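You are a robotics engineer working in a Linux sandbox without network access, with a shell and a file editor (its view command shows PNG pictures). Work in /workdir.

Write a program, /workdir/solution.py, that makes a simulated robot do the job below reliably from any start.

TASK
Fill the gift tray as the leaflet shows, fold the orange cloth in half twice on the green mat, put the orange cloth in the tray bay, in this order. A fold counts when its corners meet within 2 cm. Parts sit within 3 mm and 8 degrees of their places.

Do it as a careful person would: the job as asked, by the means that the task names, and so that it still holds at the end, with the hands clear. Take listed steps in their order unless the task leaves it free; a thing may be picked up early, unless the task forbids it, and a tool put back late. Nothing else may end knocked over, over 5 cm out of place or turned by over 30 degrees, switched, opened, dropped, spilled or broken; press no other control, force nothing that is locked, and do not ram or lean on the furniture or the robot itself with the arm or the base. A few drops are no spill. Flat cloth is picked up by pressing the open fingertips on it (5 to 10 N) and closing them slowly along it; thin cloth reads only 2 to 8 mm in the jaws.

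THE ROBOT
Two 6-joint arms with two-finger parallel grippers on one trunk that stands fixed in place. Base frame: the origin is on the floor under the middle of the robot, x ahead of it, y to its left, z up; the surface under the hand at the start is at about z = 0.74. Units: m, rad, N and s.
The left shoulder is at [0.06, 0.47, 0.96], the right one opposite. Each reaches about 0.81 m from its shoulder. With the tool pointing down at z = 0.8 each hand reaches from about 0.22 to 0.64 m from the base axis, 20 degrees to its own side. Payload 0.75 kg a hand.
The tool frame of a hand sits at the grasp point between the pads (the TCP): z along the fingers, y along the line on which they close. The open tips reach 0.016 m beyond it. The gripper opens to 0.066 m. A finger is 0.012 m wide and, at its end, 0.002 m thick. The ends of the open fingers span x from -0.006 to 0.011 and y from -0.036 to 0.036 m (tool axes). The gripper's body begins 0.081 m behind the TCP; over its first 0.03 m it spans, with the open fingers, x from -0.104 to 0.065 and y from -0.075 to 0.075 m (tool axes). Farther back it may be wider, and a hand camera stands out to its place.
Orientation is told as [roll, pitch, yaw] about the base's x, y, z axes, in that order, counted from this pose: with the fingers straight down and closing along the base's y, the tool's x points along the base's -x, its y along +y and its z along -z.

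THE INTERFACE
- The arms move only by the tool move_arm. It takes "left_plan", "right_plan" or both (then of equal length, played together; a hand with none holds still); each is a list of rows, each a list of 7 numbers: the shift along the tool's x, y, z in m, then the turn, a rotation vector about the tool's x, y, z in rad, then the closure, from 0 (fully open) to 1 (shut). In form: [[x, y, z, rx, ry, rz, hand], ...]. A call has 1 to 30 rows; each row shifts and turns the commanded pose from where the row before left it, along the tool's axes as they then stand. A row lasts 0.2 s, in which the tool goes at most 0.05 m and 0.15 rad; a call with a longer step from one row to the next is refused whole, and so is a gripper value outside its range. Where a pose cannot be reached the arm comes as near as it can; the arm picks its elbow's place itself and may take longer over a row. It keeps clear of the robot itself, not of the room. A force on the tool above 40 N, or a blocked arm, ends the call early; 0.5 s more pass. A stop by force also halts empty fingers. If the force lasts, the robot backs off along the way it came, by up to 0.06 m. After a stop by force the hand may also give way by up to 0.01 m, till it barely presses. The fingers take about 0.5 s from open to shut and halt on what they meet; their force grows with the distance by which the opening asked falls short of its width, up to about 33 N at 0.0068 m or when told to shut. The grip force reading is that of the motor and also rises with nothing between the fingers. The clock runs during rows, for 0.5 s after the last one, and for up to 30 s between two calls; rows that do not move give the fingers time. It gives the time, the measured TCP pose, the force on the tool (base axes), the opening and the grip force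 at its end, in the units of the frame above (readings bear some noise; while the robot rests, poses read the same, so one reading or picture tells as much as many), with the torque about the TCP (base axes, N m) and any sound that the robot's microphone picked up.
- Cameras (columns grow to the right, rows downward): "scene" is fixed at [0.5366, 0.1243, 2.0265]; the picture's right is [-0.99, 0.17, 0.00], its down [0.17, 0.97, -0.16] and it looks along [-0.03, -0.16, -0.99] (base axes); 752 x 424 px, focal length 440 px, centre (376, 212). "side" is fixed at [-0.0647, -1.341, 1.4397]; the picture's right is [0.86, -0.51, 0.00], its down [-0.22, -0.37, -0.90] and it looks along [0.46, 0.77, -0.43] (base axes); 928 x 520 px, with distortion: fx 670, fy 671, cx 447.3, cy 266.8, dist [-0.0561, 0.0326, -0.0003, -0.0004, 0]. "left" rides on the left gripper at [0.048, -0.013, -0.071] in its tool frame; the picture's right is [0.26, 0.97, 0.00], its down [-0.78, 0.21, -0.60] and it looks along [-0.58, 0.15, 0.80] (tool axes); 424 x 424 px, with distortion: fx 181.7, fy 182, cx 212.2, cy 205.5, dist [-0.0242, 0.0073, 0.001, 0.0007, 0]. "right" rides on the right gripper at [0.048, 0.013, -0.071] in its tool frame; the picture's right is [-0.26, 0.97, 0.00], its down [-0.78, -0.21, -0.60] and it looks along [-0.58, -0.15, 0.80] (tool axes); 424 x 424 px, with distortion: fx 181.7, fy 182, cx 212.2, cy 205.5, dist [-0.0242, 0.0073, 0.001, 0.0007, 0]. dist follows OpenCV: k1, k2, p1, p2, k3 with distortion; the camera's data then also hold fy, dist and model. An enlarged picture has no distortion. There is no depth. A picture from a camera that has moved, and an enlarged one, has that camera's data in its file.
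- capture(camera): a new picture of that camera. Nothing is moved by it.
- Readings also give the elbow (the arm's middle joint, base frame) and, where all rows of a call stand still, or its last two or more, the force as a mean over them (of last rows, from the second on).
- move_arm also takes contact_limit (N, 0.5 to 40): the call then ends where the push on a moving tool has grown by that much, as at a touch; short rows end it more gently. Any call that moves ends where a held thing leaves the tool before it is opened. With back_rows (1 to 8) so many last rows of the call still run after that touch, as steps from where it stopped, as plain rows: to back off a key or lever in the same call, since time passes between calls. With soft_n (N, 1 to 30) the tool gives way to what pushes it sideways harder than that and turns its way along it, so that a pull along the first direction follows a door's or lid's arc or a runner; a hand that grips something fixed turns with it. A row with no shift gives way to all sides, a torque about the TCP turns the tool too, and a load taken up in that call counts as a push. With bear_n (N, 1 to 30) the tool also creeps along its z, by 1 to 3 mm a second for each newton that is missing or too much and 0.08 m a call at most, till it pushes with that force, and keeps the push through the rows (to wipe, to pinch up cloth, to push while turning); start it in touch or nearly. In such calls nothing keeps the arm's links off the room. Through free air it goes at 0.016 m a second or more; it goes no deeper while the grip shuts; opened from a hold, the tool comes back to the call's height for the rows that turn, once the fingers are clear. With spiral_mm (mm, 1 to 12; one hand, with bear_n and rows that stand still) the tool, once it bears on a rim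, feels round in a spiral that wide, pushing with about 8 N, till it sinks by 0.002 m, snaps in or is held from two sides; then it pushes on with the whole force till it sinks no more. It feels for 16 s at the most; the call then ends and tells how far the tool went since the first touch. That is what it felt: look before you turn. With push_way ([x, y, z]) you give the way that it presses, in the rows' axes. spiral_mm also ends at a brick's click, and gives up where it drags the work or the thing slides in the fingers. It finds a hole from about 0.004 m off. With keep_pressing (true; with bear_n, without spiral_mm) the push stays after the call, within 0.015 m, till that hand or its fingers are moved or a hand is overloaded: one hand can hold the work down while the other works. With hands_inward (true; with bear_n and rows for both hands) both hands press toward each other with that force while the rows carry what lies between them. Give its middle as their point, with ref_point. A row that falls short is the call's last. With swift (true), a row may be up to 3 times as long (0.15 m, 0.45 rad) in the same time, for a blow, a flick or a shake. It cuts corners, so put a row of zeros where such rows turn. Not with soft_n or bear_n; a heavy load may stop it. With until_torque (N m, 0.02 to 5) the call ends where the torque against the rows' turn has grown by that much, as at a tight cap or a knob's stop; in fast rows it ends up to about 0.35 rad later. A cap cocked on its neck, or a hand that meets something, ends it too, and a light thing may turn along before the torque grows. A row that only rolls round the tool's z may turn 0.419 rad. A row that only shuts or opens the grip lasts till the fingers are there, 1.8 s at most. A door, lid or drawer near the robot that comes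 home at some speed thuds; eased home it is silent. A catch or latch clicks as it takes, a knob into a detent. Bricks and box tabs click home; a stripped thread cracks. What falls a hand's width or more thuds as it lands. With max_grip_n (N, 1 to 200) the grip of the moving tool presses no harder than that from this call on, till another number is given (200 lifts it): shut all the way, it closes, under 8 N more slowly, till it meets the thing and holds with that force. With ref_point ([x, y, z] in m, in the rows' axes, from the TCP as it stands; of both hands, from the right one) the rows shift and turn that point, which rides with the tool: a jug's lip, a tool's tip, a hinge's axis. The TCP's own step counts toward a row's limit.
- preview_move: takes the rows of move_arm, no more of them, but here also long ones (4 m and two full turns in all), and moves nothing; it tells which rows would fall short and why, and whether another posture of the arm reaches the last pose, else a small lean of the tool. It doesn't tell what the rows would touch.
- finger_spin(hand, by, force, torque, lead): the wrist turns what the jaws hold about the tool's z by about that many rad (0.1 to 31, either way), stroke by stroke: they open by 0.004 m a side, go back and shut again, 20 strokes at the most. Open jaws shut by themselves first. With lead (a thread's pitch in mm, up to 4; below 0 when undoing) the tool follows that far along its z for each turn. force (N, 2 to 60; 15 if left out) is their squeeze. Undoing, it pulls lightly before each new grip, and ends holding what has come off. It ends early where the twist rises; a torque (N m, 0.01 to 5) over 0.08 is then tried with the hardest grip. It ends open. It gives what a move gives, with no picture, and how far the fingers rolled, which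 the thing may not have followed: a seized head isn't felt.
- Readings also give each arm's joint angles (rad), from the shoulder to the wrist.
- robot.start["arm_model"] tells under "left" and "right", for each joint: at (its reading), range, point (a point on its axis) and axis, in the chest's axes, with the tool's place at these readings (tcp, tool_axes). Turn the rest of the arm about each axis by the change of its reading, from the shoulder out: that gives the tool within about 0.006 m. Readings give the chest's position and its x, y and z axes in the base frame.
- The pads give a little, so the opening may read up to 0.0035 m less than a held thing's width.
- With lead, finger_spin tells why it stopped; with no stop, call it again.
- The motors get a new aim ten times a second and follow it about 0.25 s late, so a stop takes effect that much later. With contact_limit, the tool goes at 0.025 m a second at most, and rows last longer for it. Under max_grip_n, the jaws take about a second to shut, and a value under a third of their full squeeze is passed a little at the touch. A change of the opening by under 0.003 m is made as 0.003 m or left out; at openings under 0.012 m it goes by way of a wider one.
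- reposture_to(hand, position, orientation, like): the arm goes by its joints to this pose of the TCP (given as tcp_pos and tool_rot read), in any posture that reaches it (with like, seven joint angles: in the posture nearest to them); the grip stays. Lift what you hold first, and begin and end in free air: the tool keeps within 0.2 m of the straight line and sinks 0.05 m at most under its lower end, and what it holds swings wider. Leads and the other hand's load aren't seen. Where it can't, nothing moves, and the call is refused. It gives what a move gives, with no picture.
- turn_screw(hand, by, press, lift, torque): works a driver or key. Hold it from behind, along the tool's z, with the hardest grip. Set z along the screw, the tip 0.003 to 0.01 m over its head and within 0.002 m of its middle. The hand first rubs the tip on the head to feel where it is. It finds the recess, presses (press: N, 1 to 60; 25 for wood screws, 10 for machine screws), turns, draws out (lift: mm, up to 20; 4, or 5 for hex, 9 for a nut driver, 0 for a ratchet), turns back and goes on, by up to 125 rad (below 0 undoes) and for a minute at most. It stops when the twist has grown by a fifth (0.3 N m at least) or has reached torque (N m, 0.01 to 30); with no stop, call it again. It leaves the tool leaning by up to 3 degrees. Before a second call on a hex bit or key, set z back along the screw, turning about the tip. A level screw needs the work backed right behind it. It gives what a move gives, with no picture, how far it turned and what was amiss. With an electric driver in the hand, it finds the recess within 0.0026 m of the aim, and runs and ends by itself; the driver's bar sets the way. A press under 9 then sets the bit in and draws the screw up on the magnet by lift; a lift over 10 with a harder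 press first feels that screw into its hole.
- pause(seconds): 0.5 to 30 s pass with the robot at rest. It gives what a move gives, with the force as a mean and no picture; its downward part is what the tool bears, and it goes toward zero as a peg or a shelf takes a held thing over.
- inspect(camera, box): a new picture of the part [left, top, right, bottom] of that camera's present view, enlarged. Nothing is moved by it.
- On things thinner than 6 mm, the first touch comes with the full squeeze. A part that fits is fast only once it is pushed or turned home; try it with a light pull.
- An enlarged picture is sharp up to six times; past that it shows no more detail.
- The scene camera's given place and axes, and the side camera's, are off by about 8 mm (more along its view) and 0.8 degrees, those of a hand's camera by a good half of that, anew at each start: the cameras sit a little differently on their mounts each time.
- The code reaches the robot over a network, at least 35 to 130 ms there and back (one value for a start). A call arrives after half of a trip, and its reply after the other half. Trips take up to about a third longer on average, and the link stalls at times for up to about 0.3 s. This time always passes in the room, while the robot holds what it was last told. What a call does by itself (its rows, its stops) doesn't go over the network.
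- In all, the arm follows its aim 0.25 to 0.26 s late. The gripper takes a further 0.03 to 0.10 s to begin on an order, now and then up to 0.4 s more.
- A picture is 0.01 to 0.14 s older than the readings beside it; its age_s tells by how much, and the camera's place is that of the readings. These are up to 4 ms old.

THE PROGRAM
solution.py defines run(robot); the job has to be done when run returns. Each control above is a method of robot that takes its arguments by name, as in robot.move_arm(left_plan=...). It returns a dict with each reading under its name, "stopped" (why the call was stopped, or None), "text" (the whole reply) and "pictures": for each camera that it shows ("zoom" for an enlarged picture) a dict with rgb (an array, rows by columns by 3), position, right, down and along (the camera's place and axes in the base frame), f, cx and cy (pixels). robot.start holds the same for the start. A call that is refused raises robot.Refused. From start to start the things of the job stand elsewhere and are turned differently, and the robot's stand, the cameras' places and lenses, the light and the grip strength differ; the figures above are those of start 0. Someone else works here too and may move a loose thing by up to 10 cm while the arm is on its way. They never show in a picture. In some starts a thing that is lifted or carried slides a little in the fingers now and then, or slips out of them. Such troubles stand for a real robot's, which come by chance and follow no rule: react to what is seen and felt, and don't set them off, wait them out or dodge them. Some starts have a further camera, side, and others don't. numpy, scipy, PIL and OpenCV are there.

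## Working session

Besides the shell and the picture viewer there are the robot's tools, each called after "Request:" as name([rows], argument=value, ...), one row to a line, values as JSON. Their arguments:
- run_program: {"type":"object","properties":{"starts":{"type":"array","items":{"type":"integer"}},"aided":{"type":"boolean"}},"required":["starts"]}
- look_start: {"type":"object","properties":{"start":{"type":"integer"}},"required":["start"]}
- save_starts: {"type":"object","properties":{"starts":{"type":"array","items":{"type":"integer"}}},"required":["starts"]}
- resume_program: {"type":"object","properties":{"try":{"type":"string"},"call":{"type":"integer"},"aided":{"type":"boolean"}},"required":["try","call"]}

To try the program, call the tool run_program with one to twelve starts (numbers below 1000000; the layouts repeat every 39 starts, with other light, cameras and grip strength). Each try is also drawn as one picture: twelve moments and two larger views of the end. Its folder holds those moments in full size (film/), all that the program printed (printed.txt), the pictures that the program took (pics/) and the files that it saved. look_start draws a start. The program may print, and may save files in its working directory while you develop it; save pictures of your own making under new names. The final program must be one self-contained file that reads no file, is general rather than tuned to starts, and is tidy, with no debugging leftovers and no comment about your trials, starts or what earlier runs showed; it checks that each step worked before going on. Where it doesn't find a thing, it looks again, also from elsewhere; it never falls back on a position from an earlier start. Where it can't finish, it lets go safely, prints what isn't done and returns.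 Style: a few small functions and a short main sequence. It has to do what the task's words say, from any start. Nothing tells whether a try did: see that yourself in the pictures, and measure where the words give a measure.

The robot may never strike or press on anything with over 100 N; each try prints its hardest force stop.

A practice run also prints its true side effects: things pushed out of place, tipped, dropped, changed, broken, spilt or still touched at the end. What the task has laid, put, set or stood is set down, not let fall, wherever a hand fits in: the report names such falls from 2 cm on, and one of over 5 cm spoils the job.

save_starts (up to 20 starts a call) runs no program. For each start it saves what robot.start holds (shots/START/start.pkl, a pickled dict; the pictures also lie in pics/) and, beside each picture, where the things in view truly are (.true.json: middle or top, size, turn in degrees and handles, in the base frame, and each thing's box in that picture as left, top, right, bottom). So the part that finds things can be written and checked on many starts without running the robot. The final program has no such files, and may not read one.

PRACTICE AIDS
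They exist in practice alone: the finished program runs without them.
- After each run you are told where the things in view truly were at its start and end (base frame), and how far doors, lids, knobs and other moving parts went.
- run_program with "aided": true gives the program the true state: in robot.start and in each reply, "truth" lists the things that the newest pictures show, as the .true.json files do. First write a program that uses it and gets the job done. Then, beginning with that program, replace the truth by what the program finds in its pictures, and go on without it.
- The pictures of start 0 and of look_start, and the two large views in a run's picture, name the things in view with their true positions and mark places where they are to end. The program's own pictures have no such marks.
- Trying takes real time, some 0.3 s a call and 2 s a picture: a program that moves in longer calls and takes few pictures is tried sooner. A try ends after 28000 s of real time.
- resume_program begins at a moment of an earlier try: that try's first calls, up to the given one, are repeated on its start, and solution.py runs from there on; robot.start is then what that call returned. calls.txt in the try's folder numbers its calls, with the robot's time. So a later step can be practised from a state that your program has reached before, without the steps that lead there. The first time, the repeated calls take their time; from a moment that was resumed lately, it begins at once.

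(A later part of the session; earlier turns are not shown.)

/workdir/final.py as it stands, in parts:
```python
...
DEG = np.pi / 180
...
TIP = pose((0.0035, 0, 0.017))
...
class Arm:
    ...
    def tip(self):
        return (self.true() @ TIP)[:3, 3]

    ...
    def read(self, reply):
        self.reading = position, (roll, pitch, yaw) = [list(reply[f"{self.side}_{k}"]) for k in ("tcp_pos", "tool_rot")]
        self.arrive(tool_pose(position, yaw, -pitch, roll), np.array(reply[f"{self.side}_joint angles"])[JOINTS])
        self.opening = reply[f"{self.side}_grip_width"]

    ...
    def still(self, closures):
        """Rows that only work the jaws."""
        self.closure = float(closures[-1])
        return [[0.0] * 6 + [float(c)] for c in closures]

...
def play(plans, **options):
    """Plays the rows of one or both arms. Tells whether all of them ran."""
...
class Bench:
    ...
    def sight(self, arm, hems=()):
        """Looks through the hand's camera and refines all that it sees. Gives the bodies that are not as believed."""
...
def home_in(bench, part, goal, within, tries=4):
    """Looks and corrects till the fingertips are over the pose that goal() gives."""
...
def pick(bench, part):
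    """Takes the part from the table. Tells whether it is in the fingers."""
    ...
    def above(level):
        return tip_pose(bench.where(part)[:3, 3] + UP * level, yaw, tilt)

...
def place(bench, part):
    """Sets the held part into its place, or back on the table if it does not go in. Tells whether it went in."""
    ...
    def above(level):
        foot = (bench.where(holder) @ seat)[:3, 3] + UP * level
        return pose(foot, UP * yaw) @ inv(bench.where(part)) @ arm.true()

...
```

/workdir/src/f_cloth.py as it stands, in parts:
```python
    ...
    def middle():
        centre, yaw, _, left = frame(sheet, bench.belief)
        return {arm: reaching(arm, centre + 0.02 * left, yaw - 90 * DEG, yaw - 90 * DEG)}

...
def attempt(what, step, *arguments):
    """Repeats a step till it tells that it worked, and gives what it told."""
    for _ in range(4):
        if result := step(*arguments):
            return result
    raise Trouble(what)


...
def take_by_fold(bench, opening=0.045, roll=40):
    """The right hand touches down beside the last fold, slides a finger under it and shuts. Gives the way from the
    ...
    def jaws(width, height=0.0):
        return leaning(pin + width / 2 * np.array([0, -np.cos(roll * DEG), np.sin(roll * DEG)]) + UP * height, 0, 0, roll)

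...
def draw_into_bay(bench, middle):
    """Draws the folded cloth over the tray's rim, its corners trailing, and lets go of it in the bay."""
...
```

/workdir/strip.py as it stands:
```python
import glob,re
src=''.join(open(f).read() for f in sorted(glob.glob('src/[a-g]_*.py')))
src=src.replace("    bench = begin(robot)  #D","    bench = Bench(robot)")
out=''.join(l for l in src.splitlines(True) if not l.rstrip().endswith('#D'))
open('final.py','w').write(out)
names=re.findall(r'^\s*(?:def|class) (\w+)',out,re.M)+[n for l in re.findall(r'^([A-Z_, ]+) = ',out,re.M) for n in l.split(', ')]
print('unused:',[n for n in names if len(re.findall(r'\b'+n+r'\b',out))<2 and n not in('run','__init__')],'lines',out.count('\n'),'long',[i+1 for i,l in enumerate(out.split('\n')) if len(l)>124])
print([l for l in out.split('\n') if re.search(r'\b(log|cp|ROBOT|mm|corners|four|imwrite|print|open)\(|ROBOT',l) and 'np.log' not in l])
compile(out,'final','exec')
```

```bash
cd /workdir; cat src/e_parts.py | grep -v "#D" | cut -c1-150; sed -n 28,62p runs/172_start1344/calls.txt | cut -d' ' -f1,2,4 | tr '\n' ';'; python3 - <<'E'
from PIL import Image, ImageDraw
import glob
fs=sorted(glob.glob('runs/172_start1344/pics/*.png'))[-19:-4]
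W=Image.new('RGB',(5*380,3*380))
for i,f in enumerate(fs):
    im=Image.open(f).convert('RGB'); im.thumbnail((380,380)); ImageDraw.Draw(im).text((3,3),f[24:]); W.paste(im,(380*(i%5),380*(i//5)))
W.save('m1.png')
E
```

```text
# ---------------------------------------------------------------- picking and placing

# How far above each part's foot the fingertips take it, and its width there.
GRIPS = {"stand": (0.019, 0.026), "blue jar": (0.020, 0.036), "green jar": (0.020, 0.036), "bell": (0.056, 0.0134),
         "candlestick": (0.031, 0.026), "candle": (0.025, 0.020), "stick": (0.018, 0.012)}
PLATFORM_X = 0.176
IN_HAND = np.array([0.0015, 0.0007, 0.0015, 1 * DEG, 2 * DEG])
IN_PLACE = np.array([0.001, 0.001, 0.001, 1 * DEG, 1 * DEG])
ORDER = ["stand", "blue jar", "candlestick", "green jar", "bell", "stick", "candle"]


def hand_points(opening):
    """Points on the fingers, the gripper's body and the camera, in the tool's frame."""
    levels = [-0.081, -0.045, -0.028, -0.015, 0.017]
    points = [(x, side * (opening / 2 + y), z) for z in np.linspace(-0.081, 0.017, 15) for side in (-1, 1)
              for x in np.linspace(np.interp(z, levels, [-0.026, -0.023, -0.017, -0.0125, -0.004]),
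                                   np.interp(z, levels, [0.026, 0.025, 0.019, 0.015, 0.01]), 3)
              for y in np.linspace(0, np.interp(z, levels, [0.042, 0.042, 0.031, 0.015, 0.002]), 3)]
    points += [(x, y, -0.081) for x in np.linspace(-0.104, 0.065, 11) for y in np.linspace(-0.075, 0.075, 10)]
    points += [(-0.13, y, z) for y in (-0.04, 0, 0.04) for z in (-0.11, -0.16)]
    points += [(x, y, -0.06) for x in (0.035, 0.055, 0.07) for y in (-0.035, 0, 0.035)]
    return np.array(points)


def clearance(bench, points, spared=()):
    """How far the points are from the robot's platform, the leaflet, the tray and the parts."""
    x, y, height = (points - UP * TABLE).T
    gaps = [x - PLATFORM_X + 0.01, (np.interp(y, *bench.leaflet) + 0.5 * height - x) * 0.9 - 0.005]
    if bench.tray not in spared:
        gaps.append(np.maximum(bench.beyond_tray(points), (height - RIM) * 2))
    for part in bench.known():
        if part not in spared:
            way = points - bench.where(part)[:3, 3]
            widest = np.maximum.accumulate(part.radii[::-1])[::-1]
            out = np.hypot(way[:, 0], way[:, 1]) - np.interp(way[:, 2], part.heights, widest)
            gaps.append(np.where(way[:, 2] > part.height, np.hypot(np.maximum(out, 0), way[:, 2] - part.height), out))
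    return np.min(gaps)


def ease(bench, T, opening, spared):
    """How well the right hand can work at this pose: room round it, less what strains the arm. Under 0 is bad."""
    arm = bench.right
    q = arm.solve(T, arm.comfortable(T))
    strain = max(arm.stretch(shifted(T, UP * 0.04)) - 0.57, 0) + max(25 * DEG - q[4], 0) * 0.05
    strain += max(abs(q[5]) - 155 * DEG, 0) * 0.05 + np.linalg.norm((arm.forward(q)[0] - T)[:3, 3])
    return min(clearance(bench, carry(T, hand_points(opening)), spared), 0.014) - strain * 0.7


def home_of(bench, part):
    """What the part goes into, its seat there, and how deep the hole is."""
    if part.name in WELLS:
        return bench.tray, pose((WELL_X, WELLS[part.name][0], WELL_FLOOR)), RIM - WELL_FLOOR
    name, height = SOCKETS[part.name]
    return bench.parts[name], pose(UP * height), bench.parts[name].height - height


def placing_yaw(bench, part, tilt):
    """The best way to face when setting the part in its place, and its merit."""
    holder, seat, _ = home_of(bench, part)
    (height, width), foot = GRIPS[part.name], (bench.where(holder) @ seat)[:3, 3]
    inward = -np.sign(foot[1] - bench.belief["tray"][1])
    merits = {yaw: ease(bench, tip_pose(foot + UP * height, yaw, tilt), width + 0.01, (part, holder))
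              + 0.001 * inward * np.sin(yaw) for yaw in np.arange(-105, 106, 15) * DEG}
    return max(merits.items(), key=lambda item: item[1])


def plan_grasp(bench, part):
    """The yaw and tilt with the most room for the fingers, both at the part and at its place."""
    height, width = GRIPS[part.name]
    point, merits = bench.where(part)[:3, 3] + UP * height, {}
    for tilt in np.array([0, -10, 10, 18, 26, 34]) * DEG:
        later, there = placing_yaw(bench, part, tilt)
        for yaw in np.arange(-120, 151, 15) * DEG:
            here = ease(bench, tip_pose(point, yaw, tilt), width + 0.016, (part,))
            merits[yaw, tilt] = min(here, there) + 0.3 * (here + there) - 0.006 * abs(tilt) - 0.0004 * abs(yaw - later)
    ranked = sorted(merits, key=merits.get, reverse=True)
    return next((grasp for grasp in ranked[:25] if wrist_stays_bent(bench, part, *grasp)), ranked[0])


def wrist_stays_bent(bench, part, yaw, tilt):
    """Tells whether the wrist keeps away from its straight, singular posture while it carries the part."""
    arm, (holder, seat, _) = bench.right, home_of(bench, part)
    lift = UP * (GRIPS[part.name][0] + 0.07)
    start = tip_pose(bench.where(part)[:3, 3] + lift, yaw, tilt)
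    goal = tip_pose((bench.where(holder) @ seat)[:3, 3] + lift, placing_yaw(bench, part, tilt)[0], tilt)
    return all(arm.solve(T, arm.comfortable(T))[4] > 18 * DEG for T in [start, *between(start, goal, 0.05)])


def travel(bench, goal, part=None, closure=None):
    """Takes the right hand up, across and down to goal. A held part goes no higher than it needs to."""
    arm, start = bench.right, bench.right.true()
    points = hand_points(JAWS if part is None else arm.opening)
    if part is not None:
        points = np.vstack([points, carry(inv(start) @ bench.where(part), circle(part.radius, 0, 12))])
    for level in TABLE + np.arange(0.11 if part is None else 0.04, 0.2, 0.01):
        a, b = (shifted(T, UP * max(level - (T @ TIP)[2, 3], 0)) for T in (start, goal))
        if min(clearance(bench, carry(T, points), (part,)) for T in between(a, b, 0.015)[1:] or [b]) > 0.014:
            break
    return arm.follow(between(start, a, 0.02) + between(a, b, 0.04) + between(b, goal, 0.02), closure)


def all_is_well(bench, part):
    """Looks through the right hand's camera. Tells whether the part, the tray and what is loose are as believed."""
    amiss = bench.sight(bench.right)
    if part in amiss and part.carrier is bench.right.fingers and holds(bench.right, part):
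        bench.belief.loosen(part.name, IN_HAND * (2, 1, 4, 1, 5))
        amiss = bench.sight(bench.right)
    neighbours = {body for body in amiss if body is not bench.tray and body.carrier is None} - bench.doubted
    bench.doubted |= neighbours
    return not (neighbours or part in amiss or bench.tray in amiss)


def holds(arm, part):
    return 0.008 < arm.opening < 2 * part.radius + 0.002


def home_in(bench, part, goal, within, tries=4):
    """Looks and corrects till the fingertips are over the pose that goal() gives."""
    for left in range(tries, -1, -1):
        if not all_is_well(bench, part):
            return False
        miss = np.linalg.norm((bench.right.tip() - (goal() @ TIP)[:3, 3])[:2])
        if not left or miss < within:
            return miss < 0.005
        bench.right.come_down(goal())


def pick(bench, part):
    """Takes the part from the table. Tells whether it is in the fingers."""
    arm, (height, width) = bench.right, GRIPS[part.name]
    yaw, tilt = plan_grasp(bench, part)

    def above(level):
        return tip_pose(bench.where(part)[:3, 3] + UP * level, yaw, tilt)

    if arm.q[4] < 0:
        bench.park(arm)
    travel(bench, above(part.height + 0.05), closure=1 - (width + 0.016) / JAWS)
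    if not all_is_well(bench, part):
        return False
    arm.go(above(part.height + 0.005), step=0.015)
    if not home_in(bench, part, lambda: above(part.height + 0.005), 0.002):
        return False
    arm.go(above(height), step=0.008)
    if not home_in(bench, part, lambda: above(height), 0.0016, 3):
        return False
    work_jaws([arm], width - 0.004, 5)
    work_jaws([arm], 0, 2)
    if abs(arm.opening - width) > 0.0045:
        work_jaws([arm], width + 0.016)
        return False
    seat = inv(arm.true()) @ pose(bench.where(part)[:3, 3], UP * yaw)
    seat[1, 3], part.origin = 0, arm.true() @ seat
    part.put(bench.belief, arm.fingers, seat, IN_HAND)
    return True


def misplacement(bench, part):
    """How far the part's foot is beside its place, how far above it, and by how much the part leans."""
    holder, seat, _ = home_of(bench, part)
    T = inv(bench.where(holder) @ seat) @ bench.where(part)
    return np.hypot(*T[:2, 3]), T[2, 3], np.hypot(*T[:2, 2])


def lower(bench, part, above):
    """Lowers the part in short steps for as long as it follows. Tells whether it stands on the bottom."""
    before = np.inf
    while True:
        bench.belief.loosen(part.name, IN_HAND / 2)
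        seen = all_is_well(bench, part)
        beside, height, lean = misplacement(bench, part)
        if not seen or beside > (0.005 if height < 0.003 else 0.0028) or lean > 6 * DEG:
            return False
        if height < 0.002 or height > before - 0.001:
            return height < 0.004
        before = height
        bench.right.follow([above(max(height - step, -0.001)) for step in (0.003, 0.006, 0.006)])


def release(bench, part, holder, seat, spread):
    arm, (height, width) = bench.right, GRIPS[part.name]
    work_jaws([arm], width + 0.011, 4)
    part.put(bench.belief, holder, seat, spread)
    arm.go(shifted(arm.true(), UP * (part.height - height + 0.02)), step=0.01)


def put_back(bench, part):
    """Stands the held part where it was taken from, which also sets it upright again."""
    goal = part.origin @ inv(bench.where(part)) @ bench.right.true()
    travel(bench, shifted(goal, UP * 0.015), part)
    bench.right.go(shifted(goal, -UP * 0.002), step=0.004)
    release(bench, part, None, part.origin, ON_TABLE)


def place(bench, part):
    """Sets the held part into its place, or back on the table if it does not go in. Tells whether it went in."""
    arm, (holder, seat, depth) = bench.right, home_of(bench, part)
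    yaw, _ = placing_yaw(bench, part, stance(arm.true())[4])

    def above(level):
        foot = (bench.where(holder) @ seat)[:3, 3] + UP * level
        return pose(foot, UP * yaw) @ inv(bench.where(part)) @ arm.true()

    travel(bench, above(depth + 0.025), part)
    for _ in range(2):
        bench.belief.loosen(part.name, IN_HAND)
        if not (holds(arm, part) and all_is_well(bench, part)):
            return False
        arm.come_down(above(depth + 0.005))
        if not (home_in(bench, part, lambda: above(depth + 0.005), 0.0012) and holds(arm, part)):
            return False
        arm.come_down(above(depth - 0.003))
        if lower(bench, part, above):
            release(bench, part, holder, seat, IN_PLACE)
            return True
        arm.go(shifted(arm.true(), UP * (depth + 0.02 - misplacement(bench, part)[1])), step=0.01)
    if holds(arm, part):
        put_back(bench, part)
    return False


def set_part(bench, part):
    """Gets one part into its place, looking afresh whenever something is not as believed."""
    arm = bench.right
    for tries in range(7):
        if part.seat is not None and (part.carrier is arm.fingers or pick(bench, part)) and place(bench, part):
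            if part not in bench.sight(arm):
                return
        if part.carrier is not arm.fingers or not holds(arm, part):
            part.carrier = None
        bench.park(arm)
        bench.survey(0.25 if tries > 1 and part.seat is None else 0)
    raise Trouble(f"the {part.name} is not in its place")


def fill_tray(bench):
    y = bench.belief["tray"][1]
    for lookout in (tool_pose((0.32, y, 0.93), 0, 10 * DEG), tool_pose((0.38, y + 0.17, 0.9), 60 * DEG)):
        bench.right.go(lookout, step=0.045)
        bench.sight(bench.right)
    for name in ORDER:
        set_part(bench, bench.parts[name])
    bench.park(bench.right)
28 43.3 move_arm;29 43.4 capture;30 45.6 move_arm;31 45.8 capture;32 48.0 move_arm;33 48.2 capture;34 49.8 move_arm;35 50.0 capture;36 52.0 move_arm;37 53.5 move_arm;38 53.7 capture;39 57.1 move_arm;40 57.3 capture;41 58.9 move_arm;42 59.1 capture;43 61.1 move_arm;44 61.2 capture;45 67.0 move_arm;46 67.1 capture;47 67.4 inspect;48 73.2 move_arm;49 73.3 capture;50 75.2 move_arm;51 75.4 capture;52 77.6 move_arm;53 77.8 capture;54 79.8 move_arm;55 80.0 capture;56 85.8 move_arm;57 86.0 capture;58 86.2 inspect;59 92.3 move_arm;60 92.4 capture;61 94.1 move_arm;62 94.2 capture;
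```

View /workdir/m1.png

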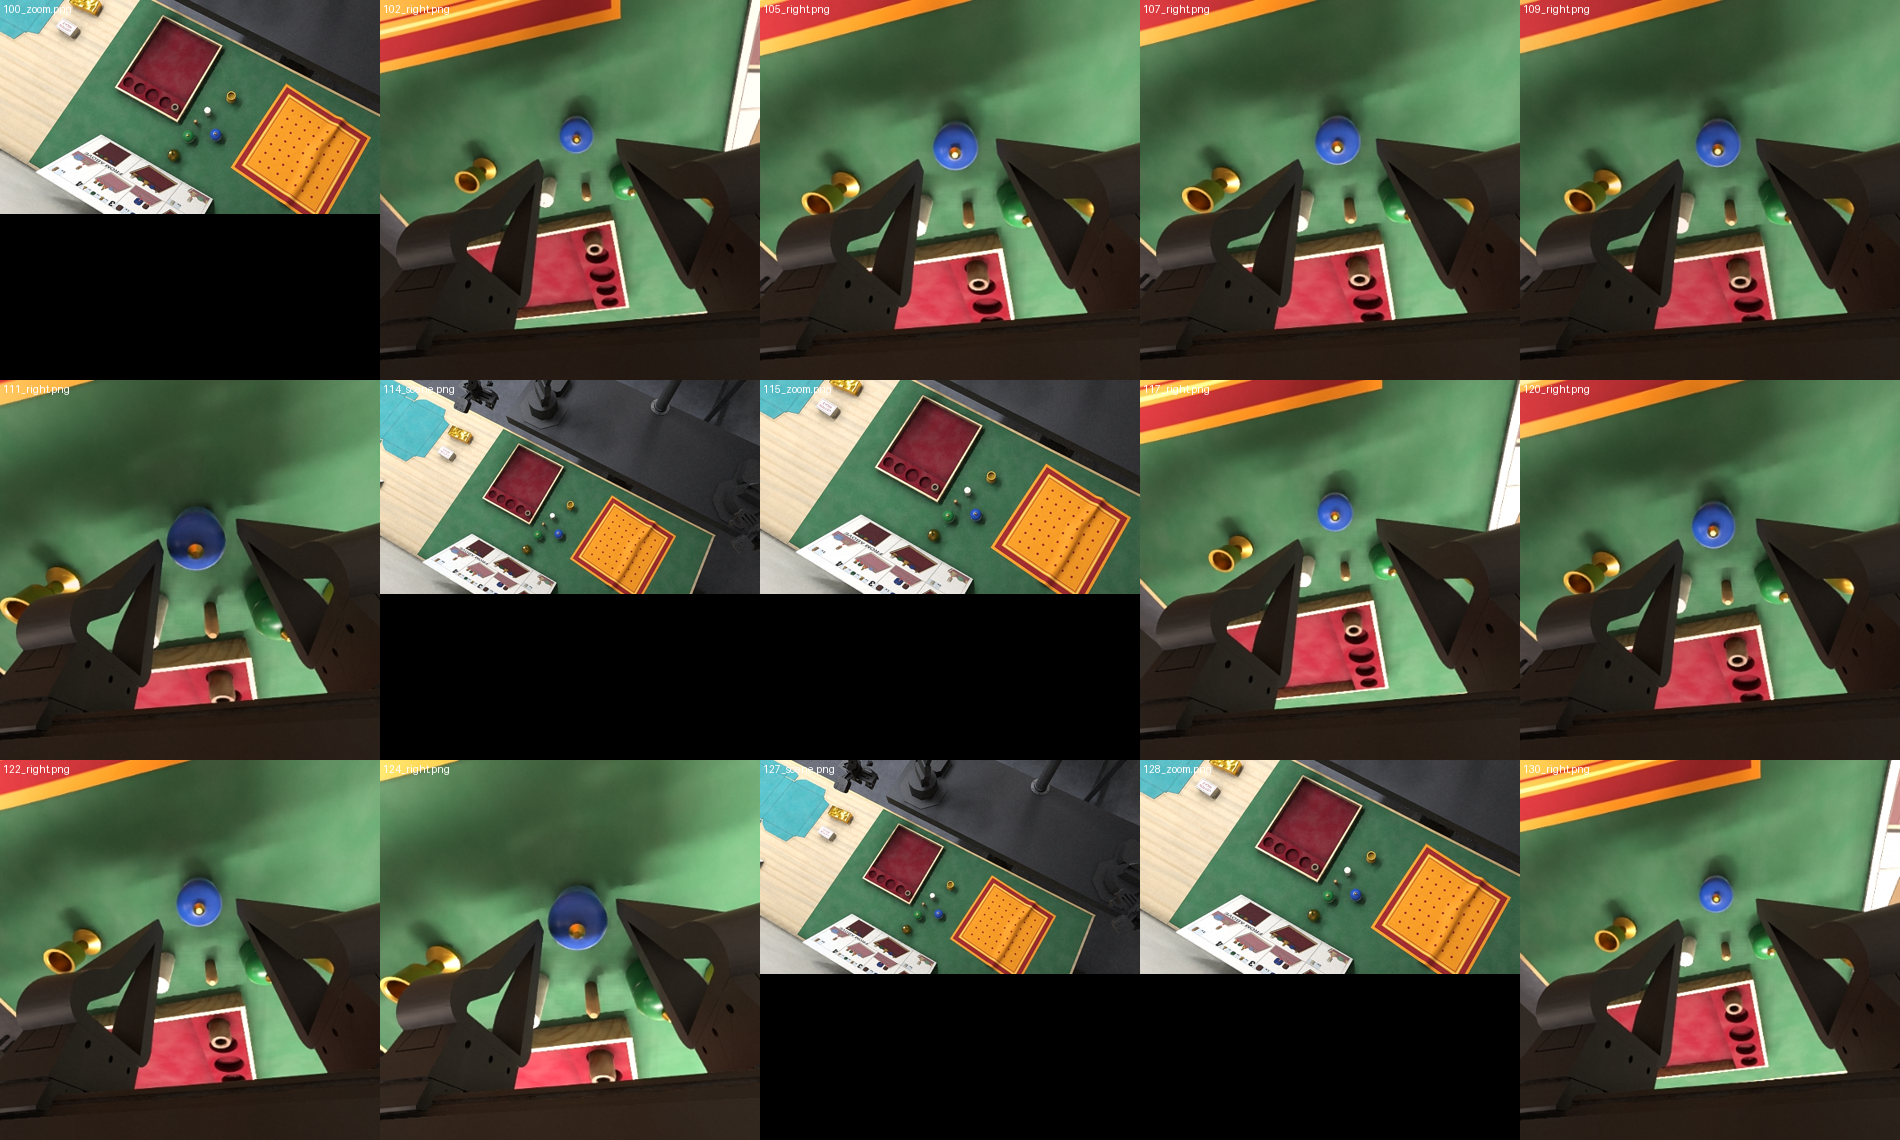

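```bash
cd /workdir; grep -n "def take_by_fold" -A75 src/f_cloth.py; grep -n "def pick" -A62 src/e_parts.py; diff old/final_170.py old/final_172.py
```

```text
320:def take_by_fold(bench, opening=0.045, roll=40):
321-    """The right hand touches down beside the last fold, slides a finger under it and shuts. Gives the way from the
322-    fingers to the cloth's middle."""
323-    arm, sheet = bench.right, find_cloth(bench)
324-    points = sheet.points(bench.belief)
325-    if np.linalg.norm(points[:4] - points[4:], axis=1)[1::2].max() > CLOTH / 2 + 0.04:
326-        raise Trouble("the cloth does not lie folded twice")
327-    pin = np.r_[points[:, 0].mean(), points[3, 1:]] + (0.005, 0.02, 0.001)
328-
329-    def jaws(width, height=0.0):
330-        return leaning(pin + width / 2 * np.array([0, -np.cos(roll * DEG), np.sin(roll * DEG)]) + UP * height, 0, 0, roll)
331-
332-    arm.go(jaws(opening, 0.1), 1 - opening / JAWS, step=0.04)
333-    bench.sight(arm)
334-    arm.follow(between(arm.true(), jaws(opening, 0.02), 0.015) + between(jaws(opening, 0.02), jaws(opening), 0.004))
335-    play({arm: arm.still([arm.closure] * 3)}, bear_n=3)
336-    touch = np.clip((arm.tip() - (jaws(opening) @ TIP)[:3, 3])[2], -0.015, 0.003)
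337-    widths = np.r_[np.linspace(opening, 0, 12)[1:], 0, 0]
338-    arm.follow([jaws(width, touch) for width in widths], 1 - widths / JAWS)
339-    if has_cloth(arm):
340-        return [frame(sheet, bench.belief)[0] - pin]
341-    let_go(bench, arm)
342-
343-
344-def draw_into_bay(bench, middle):
345-    """Draws the folded cloth over the tray's rim, its corners trailing, and lets go of it in the bay."""
346-    arm = bench.right
347-    rim = carry(bench.where(bench.tray), (BAY_X - middle[0], TRAY_Y, 0))
348-    way = [(0.03, 0.068, 35), (-0.1, 0.068, 30), (-0.15, 0.03, 30), (-0.181, 0.009, 30)]
349-    arm.go(shifted(arm.true(), (0, -0.01, 0.067)), step=0.008)
350-    together(*[{arm: leaning(rim + (0, y, height), 0, 10, roll)} for y, height, roll in way], step=0.012)
351-    work_jaws([arm], 0.02, 1)
352-    together({arm: shifted(arm.true(), (0, -0.012, 0.012))}, {arm: shifted(arm.true(), (0, -0.012, 0.06))}, step=0.01)
353-    bench.park(arm)
354-    four(bench, 'BAY')  #D
355-
356-
357-def lies_in_bay(bench):
358-    middle = carry(bench.where(bench.tray), (BAY_X, 0, FLOOR))
359-    _, chart = bench.from_above(middle[:2] - 0.16, middle[:2] + (0.105, 0.2), 0.001, middle[2])
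360-    points = chart.points[chart.cleaned(is_vivid(chart.rgb) & ~is_crimson(chart.rgb), 0.012) > 0]
361-    return len(points) > 8000 and bench.beyond_tray(points).max() < 0
362-
363-
364-def stow_cloth(bench):
365-    draw_into_bay(bench, *attempt("the folded cloth could not be picked up", take_by_fold, bench))
366-    if not lies_in_bay(bench):
367-        raise Trouble("the cloth does not lie in the bay")
130:def pick(bench, part):
131-    """Takes the part from the table. Tells whether it is in the fingers."""
132-    arm, (height, width) = bench.right, GRIPS[part.name]
133-    yaw, tilt = plan_grasp(bench, part)
134-
135-    def above(level):
136-        return tip_pose(bench.where(part)[:3, 3] + UP * level, yaw, tilt)
137-
138-    if arm.q[4] < 0:
139-        bench.park(arm)
140-    travel(bench, above(part.height + 0.05), closure=1 - (width + 0.016) / JAWS)
141-    if not all_is_well(bench, part):
142-        return False
143-    arm.go(above(part.height + 0.005), step=0.015)
144-    if not home_in(bench, part, lambda: above(part.height + 0.005), 0.002):
145-        return False
146-    arm.go(above(height), step=0.008)
147-    if not home_in(bench, part, lambda: above(height), 0.0016, 3):
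148-        return False
149-    work_jaws([arm], width - 0.004, 5)
150-    work_jaws([arm], 0, 2)
151-    if abs(arm.opening - width) > 0.0045:
152-        work_jaws([arm], width + 0.016)
153-        return False
154-    seat = inv(arm.true()) @ pose(bench.where(part)[:3, 3], UP * yaw)
155-    seat[1, 3], part.origin = 0, arm.true() @ seat
156-    part.put(bench.belief, arm.fingers, seat, IN_HAND)
157-    return True
158-
159-
160-def misplacement(bench, part):
161-    """How far the part's foot is beside its place, how far above it, and by how much the part leans."""
162-    holder, seat, _ = home_of(bench, part)
163-    T = inv(bench.where(holder) @ seat) @ bench.where(part)
164-    return np.hypot(*T[:2, 3]), T[2, 3], np.hypot(*T[:2, 2])
165-
166-
167-def lower(bench, part, above):
168-    """Lowers the part in short steps for as long as it follows. Tells whether it stands on the bottom."""
169-    before = np.inf
170-    while True:
171-        bench.belief.loosen(part.name, IN_HAND / 2)
172-        seen = all_is_well(bench, part)
173-        beside, height, lean = misplacement(bench, part)
174-        log("down", part.name, np.round([beside / MM, height / MM, lean / DEG], 1), true_off(bench, part))  #D
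175-        if not seen or beside > (0.005 if height < 0.003 else 0.0028) or lean > 6 * DEG:
176-            return False
177-        if height < 0.002 or height > before - 0.001:
178-            return height < 0.004
179-        before = height
180-        bench.right.follow([above(max(height - step, -0.001)) for step in (0.003, 0.006, 0.006)])
181-
182-
183-def release(bench, part, holder, seat, spread):
184-    arm, (height, width) = bench.right, GRIPS[part.name]
185-    work_jaws([arm], width + 0.011, 4)
186-    part.put(bench.belief, holder, seat, spread)
187-    arm.go(shifted(arm.true(), UP * (part.height - height + 0.02)), step=0.01)
188-
189-
190-def put_back(bench, part):
191-    """Stands the held part where it was taken from, which also sets it upright again."""
192-    goal = part.origin @ inv(bench.where(part)) @ bench.right.true()
1175c1175
< WRIST_GIVE = {"left": 0.55 * DEG, "right": 0.0}
---
> WRIST_GIVE = {"left": 0.45 * DEG, "right": 0.0}
1369c1369
<     left.go(shifted(flap(corner, heading, 180), (0.015, 0.018, -0.007)), step=0.005)
---
>     left.go(shifted(flap(corner, heading, 180), (0.017, 0.019, -0.007)), step=0.005)
1418c1418,1419
<     """The right hand takes the folded cloth round its last fold. Gives the way from the fingers to the cloth's middle."""
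---
>     """The right hand touches down beside the last fold, slides a finger under it and shuts. Gives the way from the
>     fingers to the cloth's middle."""
1430a1432,1433
>     play({arm: arm.still([arm.closure] * 3)}, bear_n=3)
>     touch = np.clip((arm.tip() - (jaws(opening) @ TIP)[:3, 3])[2], -0.015, 0.003)
1432c1435
<     arm.follow([jaws(width) for width in widths], 1 - widths / JAWS)
---
>     arm.follow([jaws(width, touch) for width in widths], 1 - widths / JAWS)
```

```bash
cd /workdir; grep -n "def attempt" -A16 src/*.py; grep -n "def home_in" -A22 src/*.py; grep -n "def all_is_well" -A22 src/*.py; sed -n 1352,1385p old/final_172.py; grep -n "def place_part\|def fill_tray\|pick(bench" -B3 -A14 src/e_parts.py | tail -60; ls -d tries/* 2>/dev/null | tail -3; nproc
```

```text
src/f_cloth.py:296:def attempt(what, step, *arguments):
src/f_cloth.py-297-    """Repeats a step till it tells that it worked, and gives what it told."""
src/f_cloth.py-298-    for _ in range(4):
src/f_cloth.py-299-        if result := step(*arguments):
src/f_cloth.py-300-            return result
src/f_cloth.py-301-    raise Trouble(what)
src/f_cloth.py-302-
src/f_cloth.py-303-
src/f_cloth.py-304-def fold_cloth(bench):
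src/f_cloth.py-305-    attempt("the cloth was not where it had been seen", crease, bench)
src/f_cloth.py-306-    span, awry = attempt("the cloth could not be picked up", take_by_crease, bench)
src/f_cloth.py-307-    lay_down(bench, span, awry)
src/f_cloth.py-308-    bench.awry = awry; cp(bench, 'fold1')  #D
src/f_cloth.py-309-    take_corner(bench, awry)
src/f_cloth.py-310-    corner = turn_over(bench)
src/f_cloth.py-311-    slide_out(bench.left)
src/f_cloth.py-312-    four(bench, 'out')  #D
src/e_parts.py:119:def home_in(bench, part, goal, within, tries=4):
src/e_parts.py-120-    """Looks and corrects till the fingertips are over the pose that goal() gives."""
src/e_parts.py-121-    for left in range(tries, -1, -1):
src/e_parts.py-122-        if not all_is_well(bench, part):
src/e_parts.py-123-            return False
src/e_parts.py-124-        miss = np.linalg.norm((bench.right.tip() - (goal() @ TIP)[:3, 3])[:2])
src/e_parts.py-125-        if not left or miss < within:
src/e_parts.py-126-            return miss < 0.005
src/e_parts.py-127-        bench.right.come_down(goal())
src/e_parts.py-128-
src/e_parts.py-129-
src/e_parts.py-130-def pick(bench, part):
src/e_parts.py-131-    """Takes the part from the table. Tells whether it is in the fingers."""
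src/e_parts.py-132-    arm, (height, width) = bench.right, GRIPS[part.name]
src/e_parts.py-133-    yaw, tilt = plan_grasp(bench, part)
src/e_parts.py-134-
src/e_parts.py-135-    def above(level):
src/e_parts.py-136-        return tip_pose(bench.where(part)[:3, 3] + UP * level, yaw, tilt)
src/e_parts.py-137-
src/e_parts.py-138-    if arm.q[4] < 0:
src/e_parts.py-139-        bench.park(arm)
src/e_parts.py-140-    travel(bench, above(part.height + 0.05), closure=1 - (width + 0.016) / JAWS)
src/e_parts.py-141-    if not all_is_well(bench, part):
src/e_parts.py:104:def all_is_well(bench, part):
src/e_parts.py-105-    """Looks through the right hand's camera. Tells whether the part, the tray and what is loose are as believed."""
src/e_parts.py-106-    amiss = bench.sight(bench.right)
src/e_parts.py-107-    if part in amiss and part.carrier is bench.right.fingers and holds(bench.right, part):
src/e_parts.py-108-        bench.belief.loosen(part.name, IN_HAND * (2, 1, 4, 1, 5))
src/e_parts.py-109-        amiss = bench.sight(bench.right)
src/e_parts.py-110-    neighbours = {body for body in amiss if body is not bench.tray and body.carrier is None} - bench.doubted
src/e_parts.py-111-    bench.doubted |= neighbours
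src/e_parts.py-112-    return not (neighbours or part in amiss or bench.tray in amiss)
src/e_parts.py-113-
src/e_parts.py-114-
src/e_parts.py-115-def holds(arm, part):
src/e_parts.py-116-    return 0.008 < arm.opening < 2 * part.radius + 0.002
src/e_parts.py-117-
src/e_parts.py-118-
src/e_parts.py-119-def home_in(bench, part, goal, within, tries=4):
src/e_parts.py-120-    """Looks and corrects till the fingertips are over the pose that goal() gives."""
src/e_parts.py-121-    for left in range(tries, -1, -1):
src/e_parts.py-122-        if not all_is_well(bench, part):
src/e_parts.py-123-            return False
src/e_parts.py-124-        miss = np.linalg.norm((bench.right.tip() - (goal() @ TIP)[:3, 3])[:2])
src/e_parts.py-125-        if not left or miss < within:
src/e_parts.py-126-            return miss < 0.005
    """The left hand's pose with the cloth's right half turned up by angle. The half rolls over as a cone."""
    rise, apex = max(np.sin(angle * DEG), 0), pose((0.03, 0.003 - CLOTH / 2, 0))
    hinge = pose(rotvec=-UP * 35 * DEG * rise ** (0.7 if angle < 90 else 2))[:3, 0]
    flat = leaning((0.007, 0.022 - CLOTH, 0), 90, 90 - 46 * np.cos(angle * DEG))
    slack = 0.012 * rise * np.cross(hinge, UP) + UP * 0.016 * abs(np.cos(angle * DEG))
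    return pose(corner, UP * heading) @ shifted(apex @ pose(rotvec=-hinge * angle * DEG) @ inv(apex) @ flat, slack)


def turn_over(bench):
    """The left hand turns the right half over and brings its corner onto the lower one. Gives where that is."""
    left = bench.left
    corner = corner_from_above(bench, np.r_[left.tip()[:2] + (-0.01, 0.31), TABLE], (-1, 1, 0), 0.09)
    heading, rays = np.arctan2(*(corner - left.tip() + (0.005, 0.016, 0))[1::-1]) - 90 * DEG, []
    left.go(flap(corner, heading, 20), step=0.01)
    for first, last in ((20, 134), (134, 158), (158, 170)):
        left.follow([flap(corner, heading, angle) for angle in [*range(first + 3, last + 1, 3), last]])
        corner = sharpen(bench, left, corner, (-1, 1, 0), rays)
    left.go(shifted(flap(corner, heading, 180), (0.017, 0.019, -0.007)), step=0.005)
    if not has_cloth(left):
        raise Trouble("the cloth slipped from the fingers")
    return corner


def slide_out(arm, opening=0.036):
    """Lifts the upper finger and draws the lower one out from under the corner."""
    T = arm.true()
    way, tip, rise = unit(T[:3, 2] * (1, 1, 0)), arm.tip(), T[:3, 1] * np.sign(T[2, 1]) * opening / 2 + UP * 0.002
    shares = np.linspace(0, 1, 7)
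    arm.follow([shifted(T, rise * share) for share in [*shares[1:], 1]], 1 - shares * opening / JAWS)
    T = pose(tip - 0.028 * way, 10 * DEG * np.cross(UP, way)) @ pose(rise - tip) @ T
    together({arm: shifted(T, UP * 0.004)}, {arm: shifted(T, UP * 0.05)}, step=0.01)


def pat(bench, corner):
127-        bench.right.come_down(goal())
128-
129-
130:def pick(bench, part):
131-    """Takes the part from the table. Tells whether it is in the fingers."""
132-    arm, (height, width) = bench.right, GRIPS[part.name]
133-    yaw, tilt = plan_grasp(bench, part)
134-
135-    def above(level):
136-        return tip_pose(bench.where(part)[:3, 3] + UP * level, yaw, tilt)
137-
138-    if arm.q[4] < 0:
139-        bench.park(arm)
140-    travel(bench, above(part.height + 0.05), closure=1 - (width + 0.016) / JAWS)
141-    if not all_is_well(bench, part):
142-        return False
143-    arm.go(above(part.height + 0.005), step=0.015)
144-    if not home_in(bench, part, lambda: above(part.height + 0.005), 0.002):
--
228-    """Gets one part into its place, looking afresh whenever something is not as believed."""
229-    arm = bench.right
230-    for tries in range(7):
231:        if part.seat is not None and (part.carrier is arm.fingers or pick(bench, part)) and place(bench, part):
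232-            if part not in bench.sight(arm):
233-                return
234-        log("again", part.name, arm.opening)  #D
235-        if part.carrier is not arm.fingers or not holds(arm, part):
236-            part.carrier = None
237-        bench.park(arm)
238-        bench.survey(0.25 if tries > 1 and part.seat is None else 0)
239-    raise Trouble(f"the {part.name} is not in its place")
240-
241-
242:def fill_tray(bench):
243-    y = bench.belief["tray"][1]
244-    for lookout in (tool_pose((0.32, y, 0.93), 0, 10 * DEG), tool_pose((0.38, y + 0.17, 0.9), 60 * DEG)):
245-        bench.right.go(lookout, step=0.045)
246-        bench.sight(bench.right)
247-    for name in ORDER:
248-        cp(bench, name)  #D
249-        set_part(bench, bench.parts[name])
250-    bench.park(bench.right)
251-    cp(bench, 'filled')  #D
2
```

```bash
cd /workdir; python3 - <<'E'
import re
p='src/f_cloth.py'; s=open(p).read()
s=s.replace('"left": 0.45 * DEG','"left": 0.55 * DEG').replace('(0.017, 0.019, -0.007)','(0.015, 0.018, -0.007)')
s=s.replace('''def take_by_fold(bench, opening=0.045, roll=40):
    """The right hand touches down beside the last fold, slides a finger under it and shuts. Gives the way from the
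    fingers to the cloth's middle."""''','''def take_by_fold(bench, levels, opening=0.045, roll=40):
    """The right hand takes the folded cloth round its last fold, at the next of the given levels. Gives the way from
    the fingers to the cloth's middle."""''')
s=s.replace("+ (0.005, 0.02, 0.001)","+ (0.005, 0.02, next(levels))")
s=s.replace('''    play({arm: arm.still([arm.closure] * 3)}, bear_n=3)
    touch = np.clip((arm.tip() - (jaws(opening) @ TIP)[:3, 3])[2], -0.015, 0.003)
''','').replace("jaws(width, touch)","jaws(width)")
s=s.replace('''    draw_into_bay(bench, *attempt("the folded cloth could not be picked up", take_by_fold, bench))''','''    levels = iter((0.001, -0.004, -0.007, -0.002))
    draw_into_bay(bench, *attempt("the folded cloth could not be picked up", take_by_fold, bench, levels))''')
open(p,'w').write(s)
p='src/e_parts.py'; s=open(p).read()
s=s.replace('''def pick(bench, part):
    """Takes the part from the table. Tells whether it is in the fingers."""''','''def pick(bench, part, last_look):
    """Takes the part from the table, with or without a last look between the fingers. Tells whether it is held."""''')
s=s.replace("    if not home_in(bench, part, lambda: above(height), 0.0016, 3):","    if last_look and not home_in(bench, part, lambda: above(height), 0.0016, 3):")
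s=s.replace('''        if part.seat is not None and (part.carrier is arm.fingers or pick(bench, part)) and place(bench, part):
            if part not in bench.sight(arm):
                return
''','''        held = part.seat is not None and (part.carrier is arm.fingers or pick(bench, part, last_look=tries < 3))
        if held and place(bench, part) and part not in bench.sight(arm):
            return
''')
open(p,'w').write(s)
E
grep -n "pick(" src/*.py; python3 strip.py; cp final.py solution.py; cp final.py old/final_173.py; python3 -m py_compile solution.py && diff old/final_170.py solution.py
```

```text
src/e_parts.py:130:def pick(bench, part, last_look):
src/e_parts.py:231:        held = part.seat is not None and (part.carrier is arm.fingers or pick(bench, part, last_look=tries < 3))
unused: ['    T', '    T', '    CORNERS', '    ROWS', '        T', '    OUTLINE', '            T', '        T', '            T', '            T', '    T', '        T', '    T', '    T'] lines 1491 long []
['        print("Not done:", trouble)']
997,998c997,998
< def pick(bench, part):
<     """Takes the part from the table. Tells whether it is in the fingers."""
---
> def pick(bench, part, last_look):
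>     """Takes the part from the table, with or without a last look between the fingers. Tells whether it is held."""
1014c1014
<     if not home_in(bench, part, lambda: above(height), 0.0016, 3):
---
>     if last_look and not home_in(bench, part, lambda: above(height), 0.0016, 3):
1095,1097c1095,1097
<         if part.seat is not None and (part.carrier is arm.fingers or pick(bench, part)) and place(bench, part):
<             if part not in bench.sight(arm):
<                 return
---
>         held = part.seat is not None and (part.carrier is arm.fingers or pick(bench, part, last_look=tries < 3))
>         if held and place(bench, part) and part not in bench.sight(arm):
>             return
1417,1418c1417,1419
< def take_by_fold(bench, opening=0.045, roll=40):
<     """The right hand takes the folded cloth round its last fold. Gives the way from the fingers to the cloth's middle."""
---
> def take_by_fold(bench, levels, opening=0.045, roll=40):
>     """The right hand takes the folded cloth round its last fold, at the next of the given levels. Gives the way from
>     the fingers to the cloth's middle."""
1423c1424
<     pin = np.r_[points[:, 0].mean(), points[3, 1:]] + (0.005, 0.02, 0.001)
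---
>     pin = np.r_[points[:, 0].mean(), points[3, 1:]] + (0.005, 0.02, next(levels))
1458c1459,1460
<     draw_into_bay(bench, *attempt("the folded cloth could not be picked up", take_by_fold, bench))
---
>     levels = iter((0.001, -0.004, -0.007, -0.002))
>     draw_into_bay(bench, *attempt("the folded cloth could not be picked up", take_by_fold, bench, levels))
```

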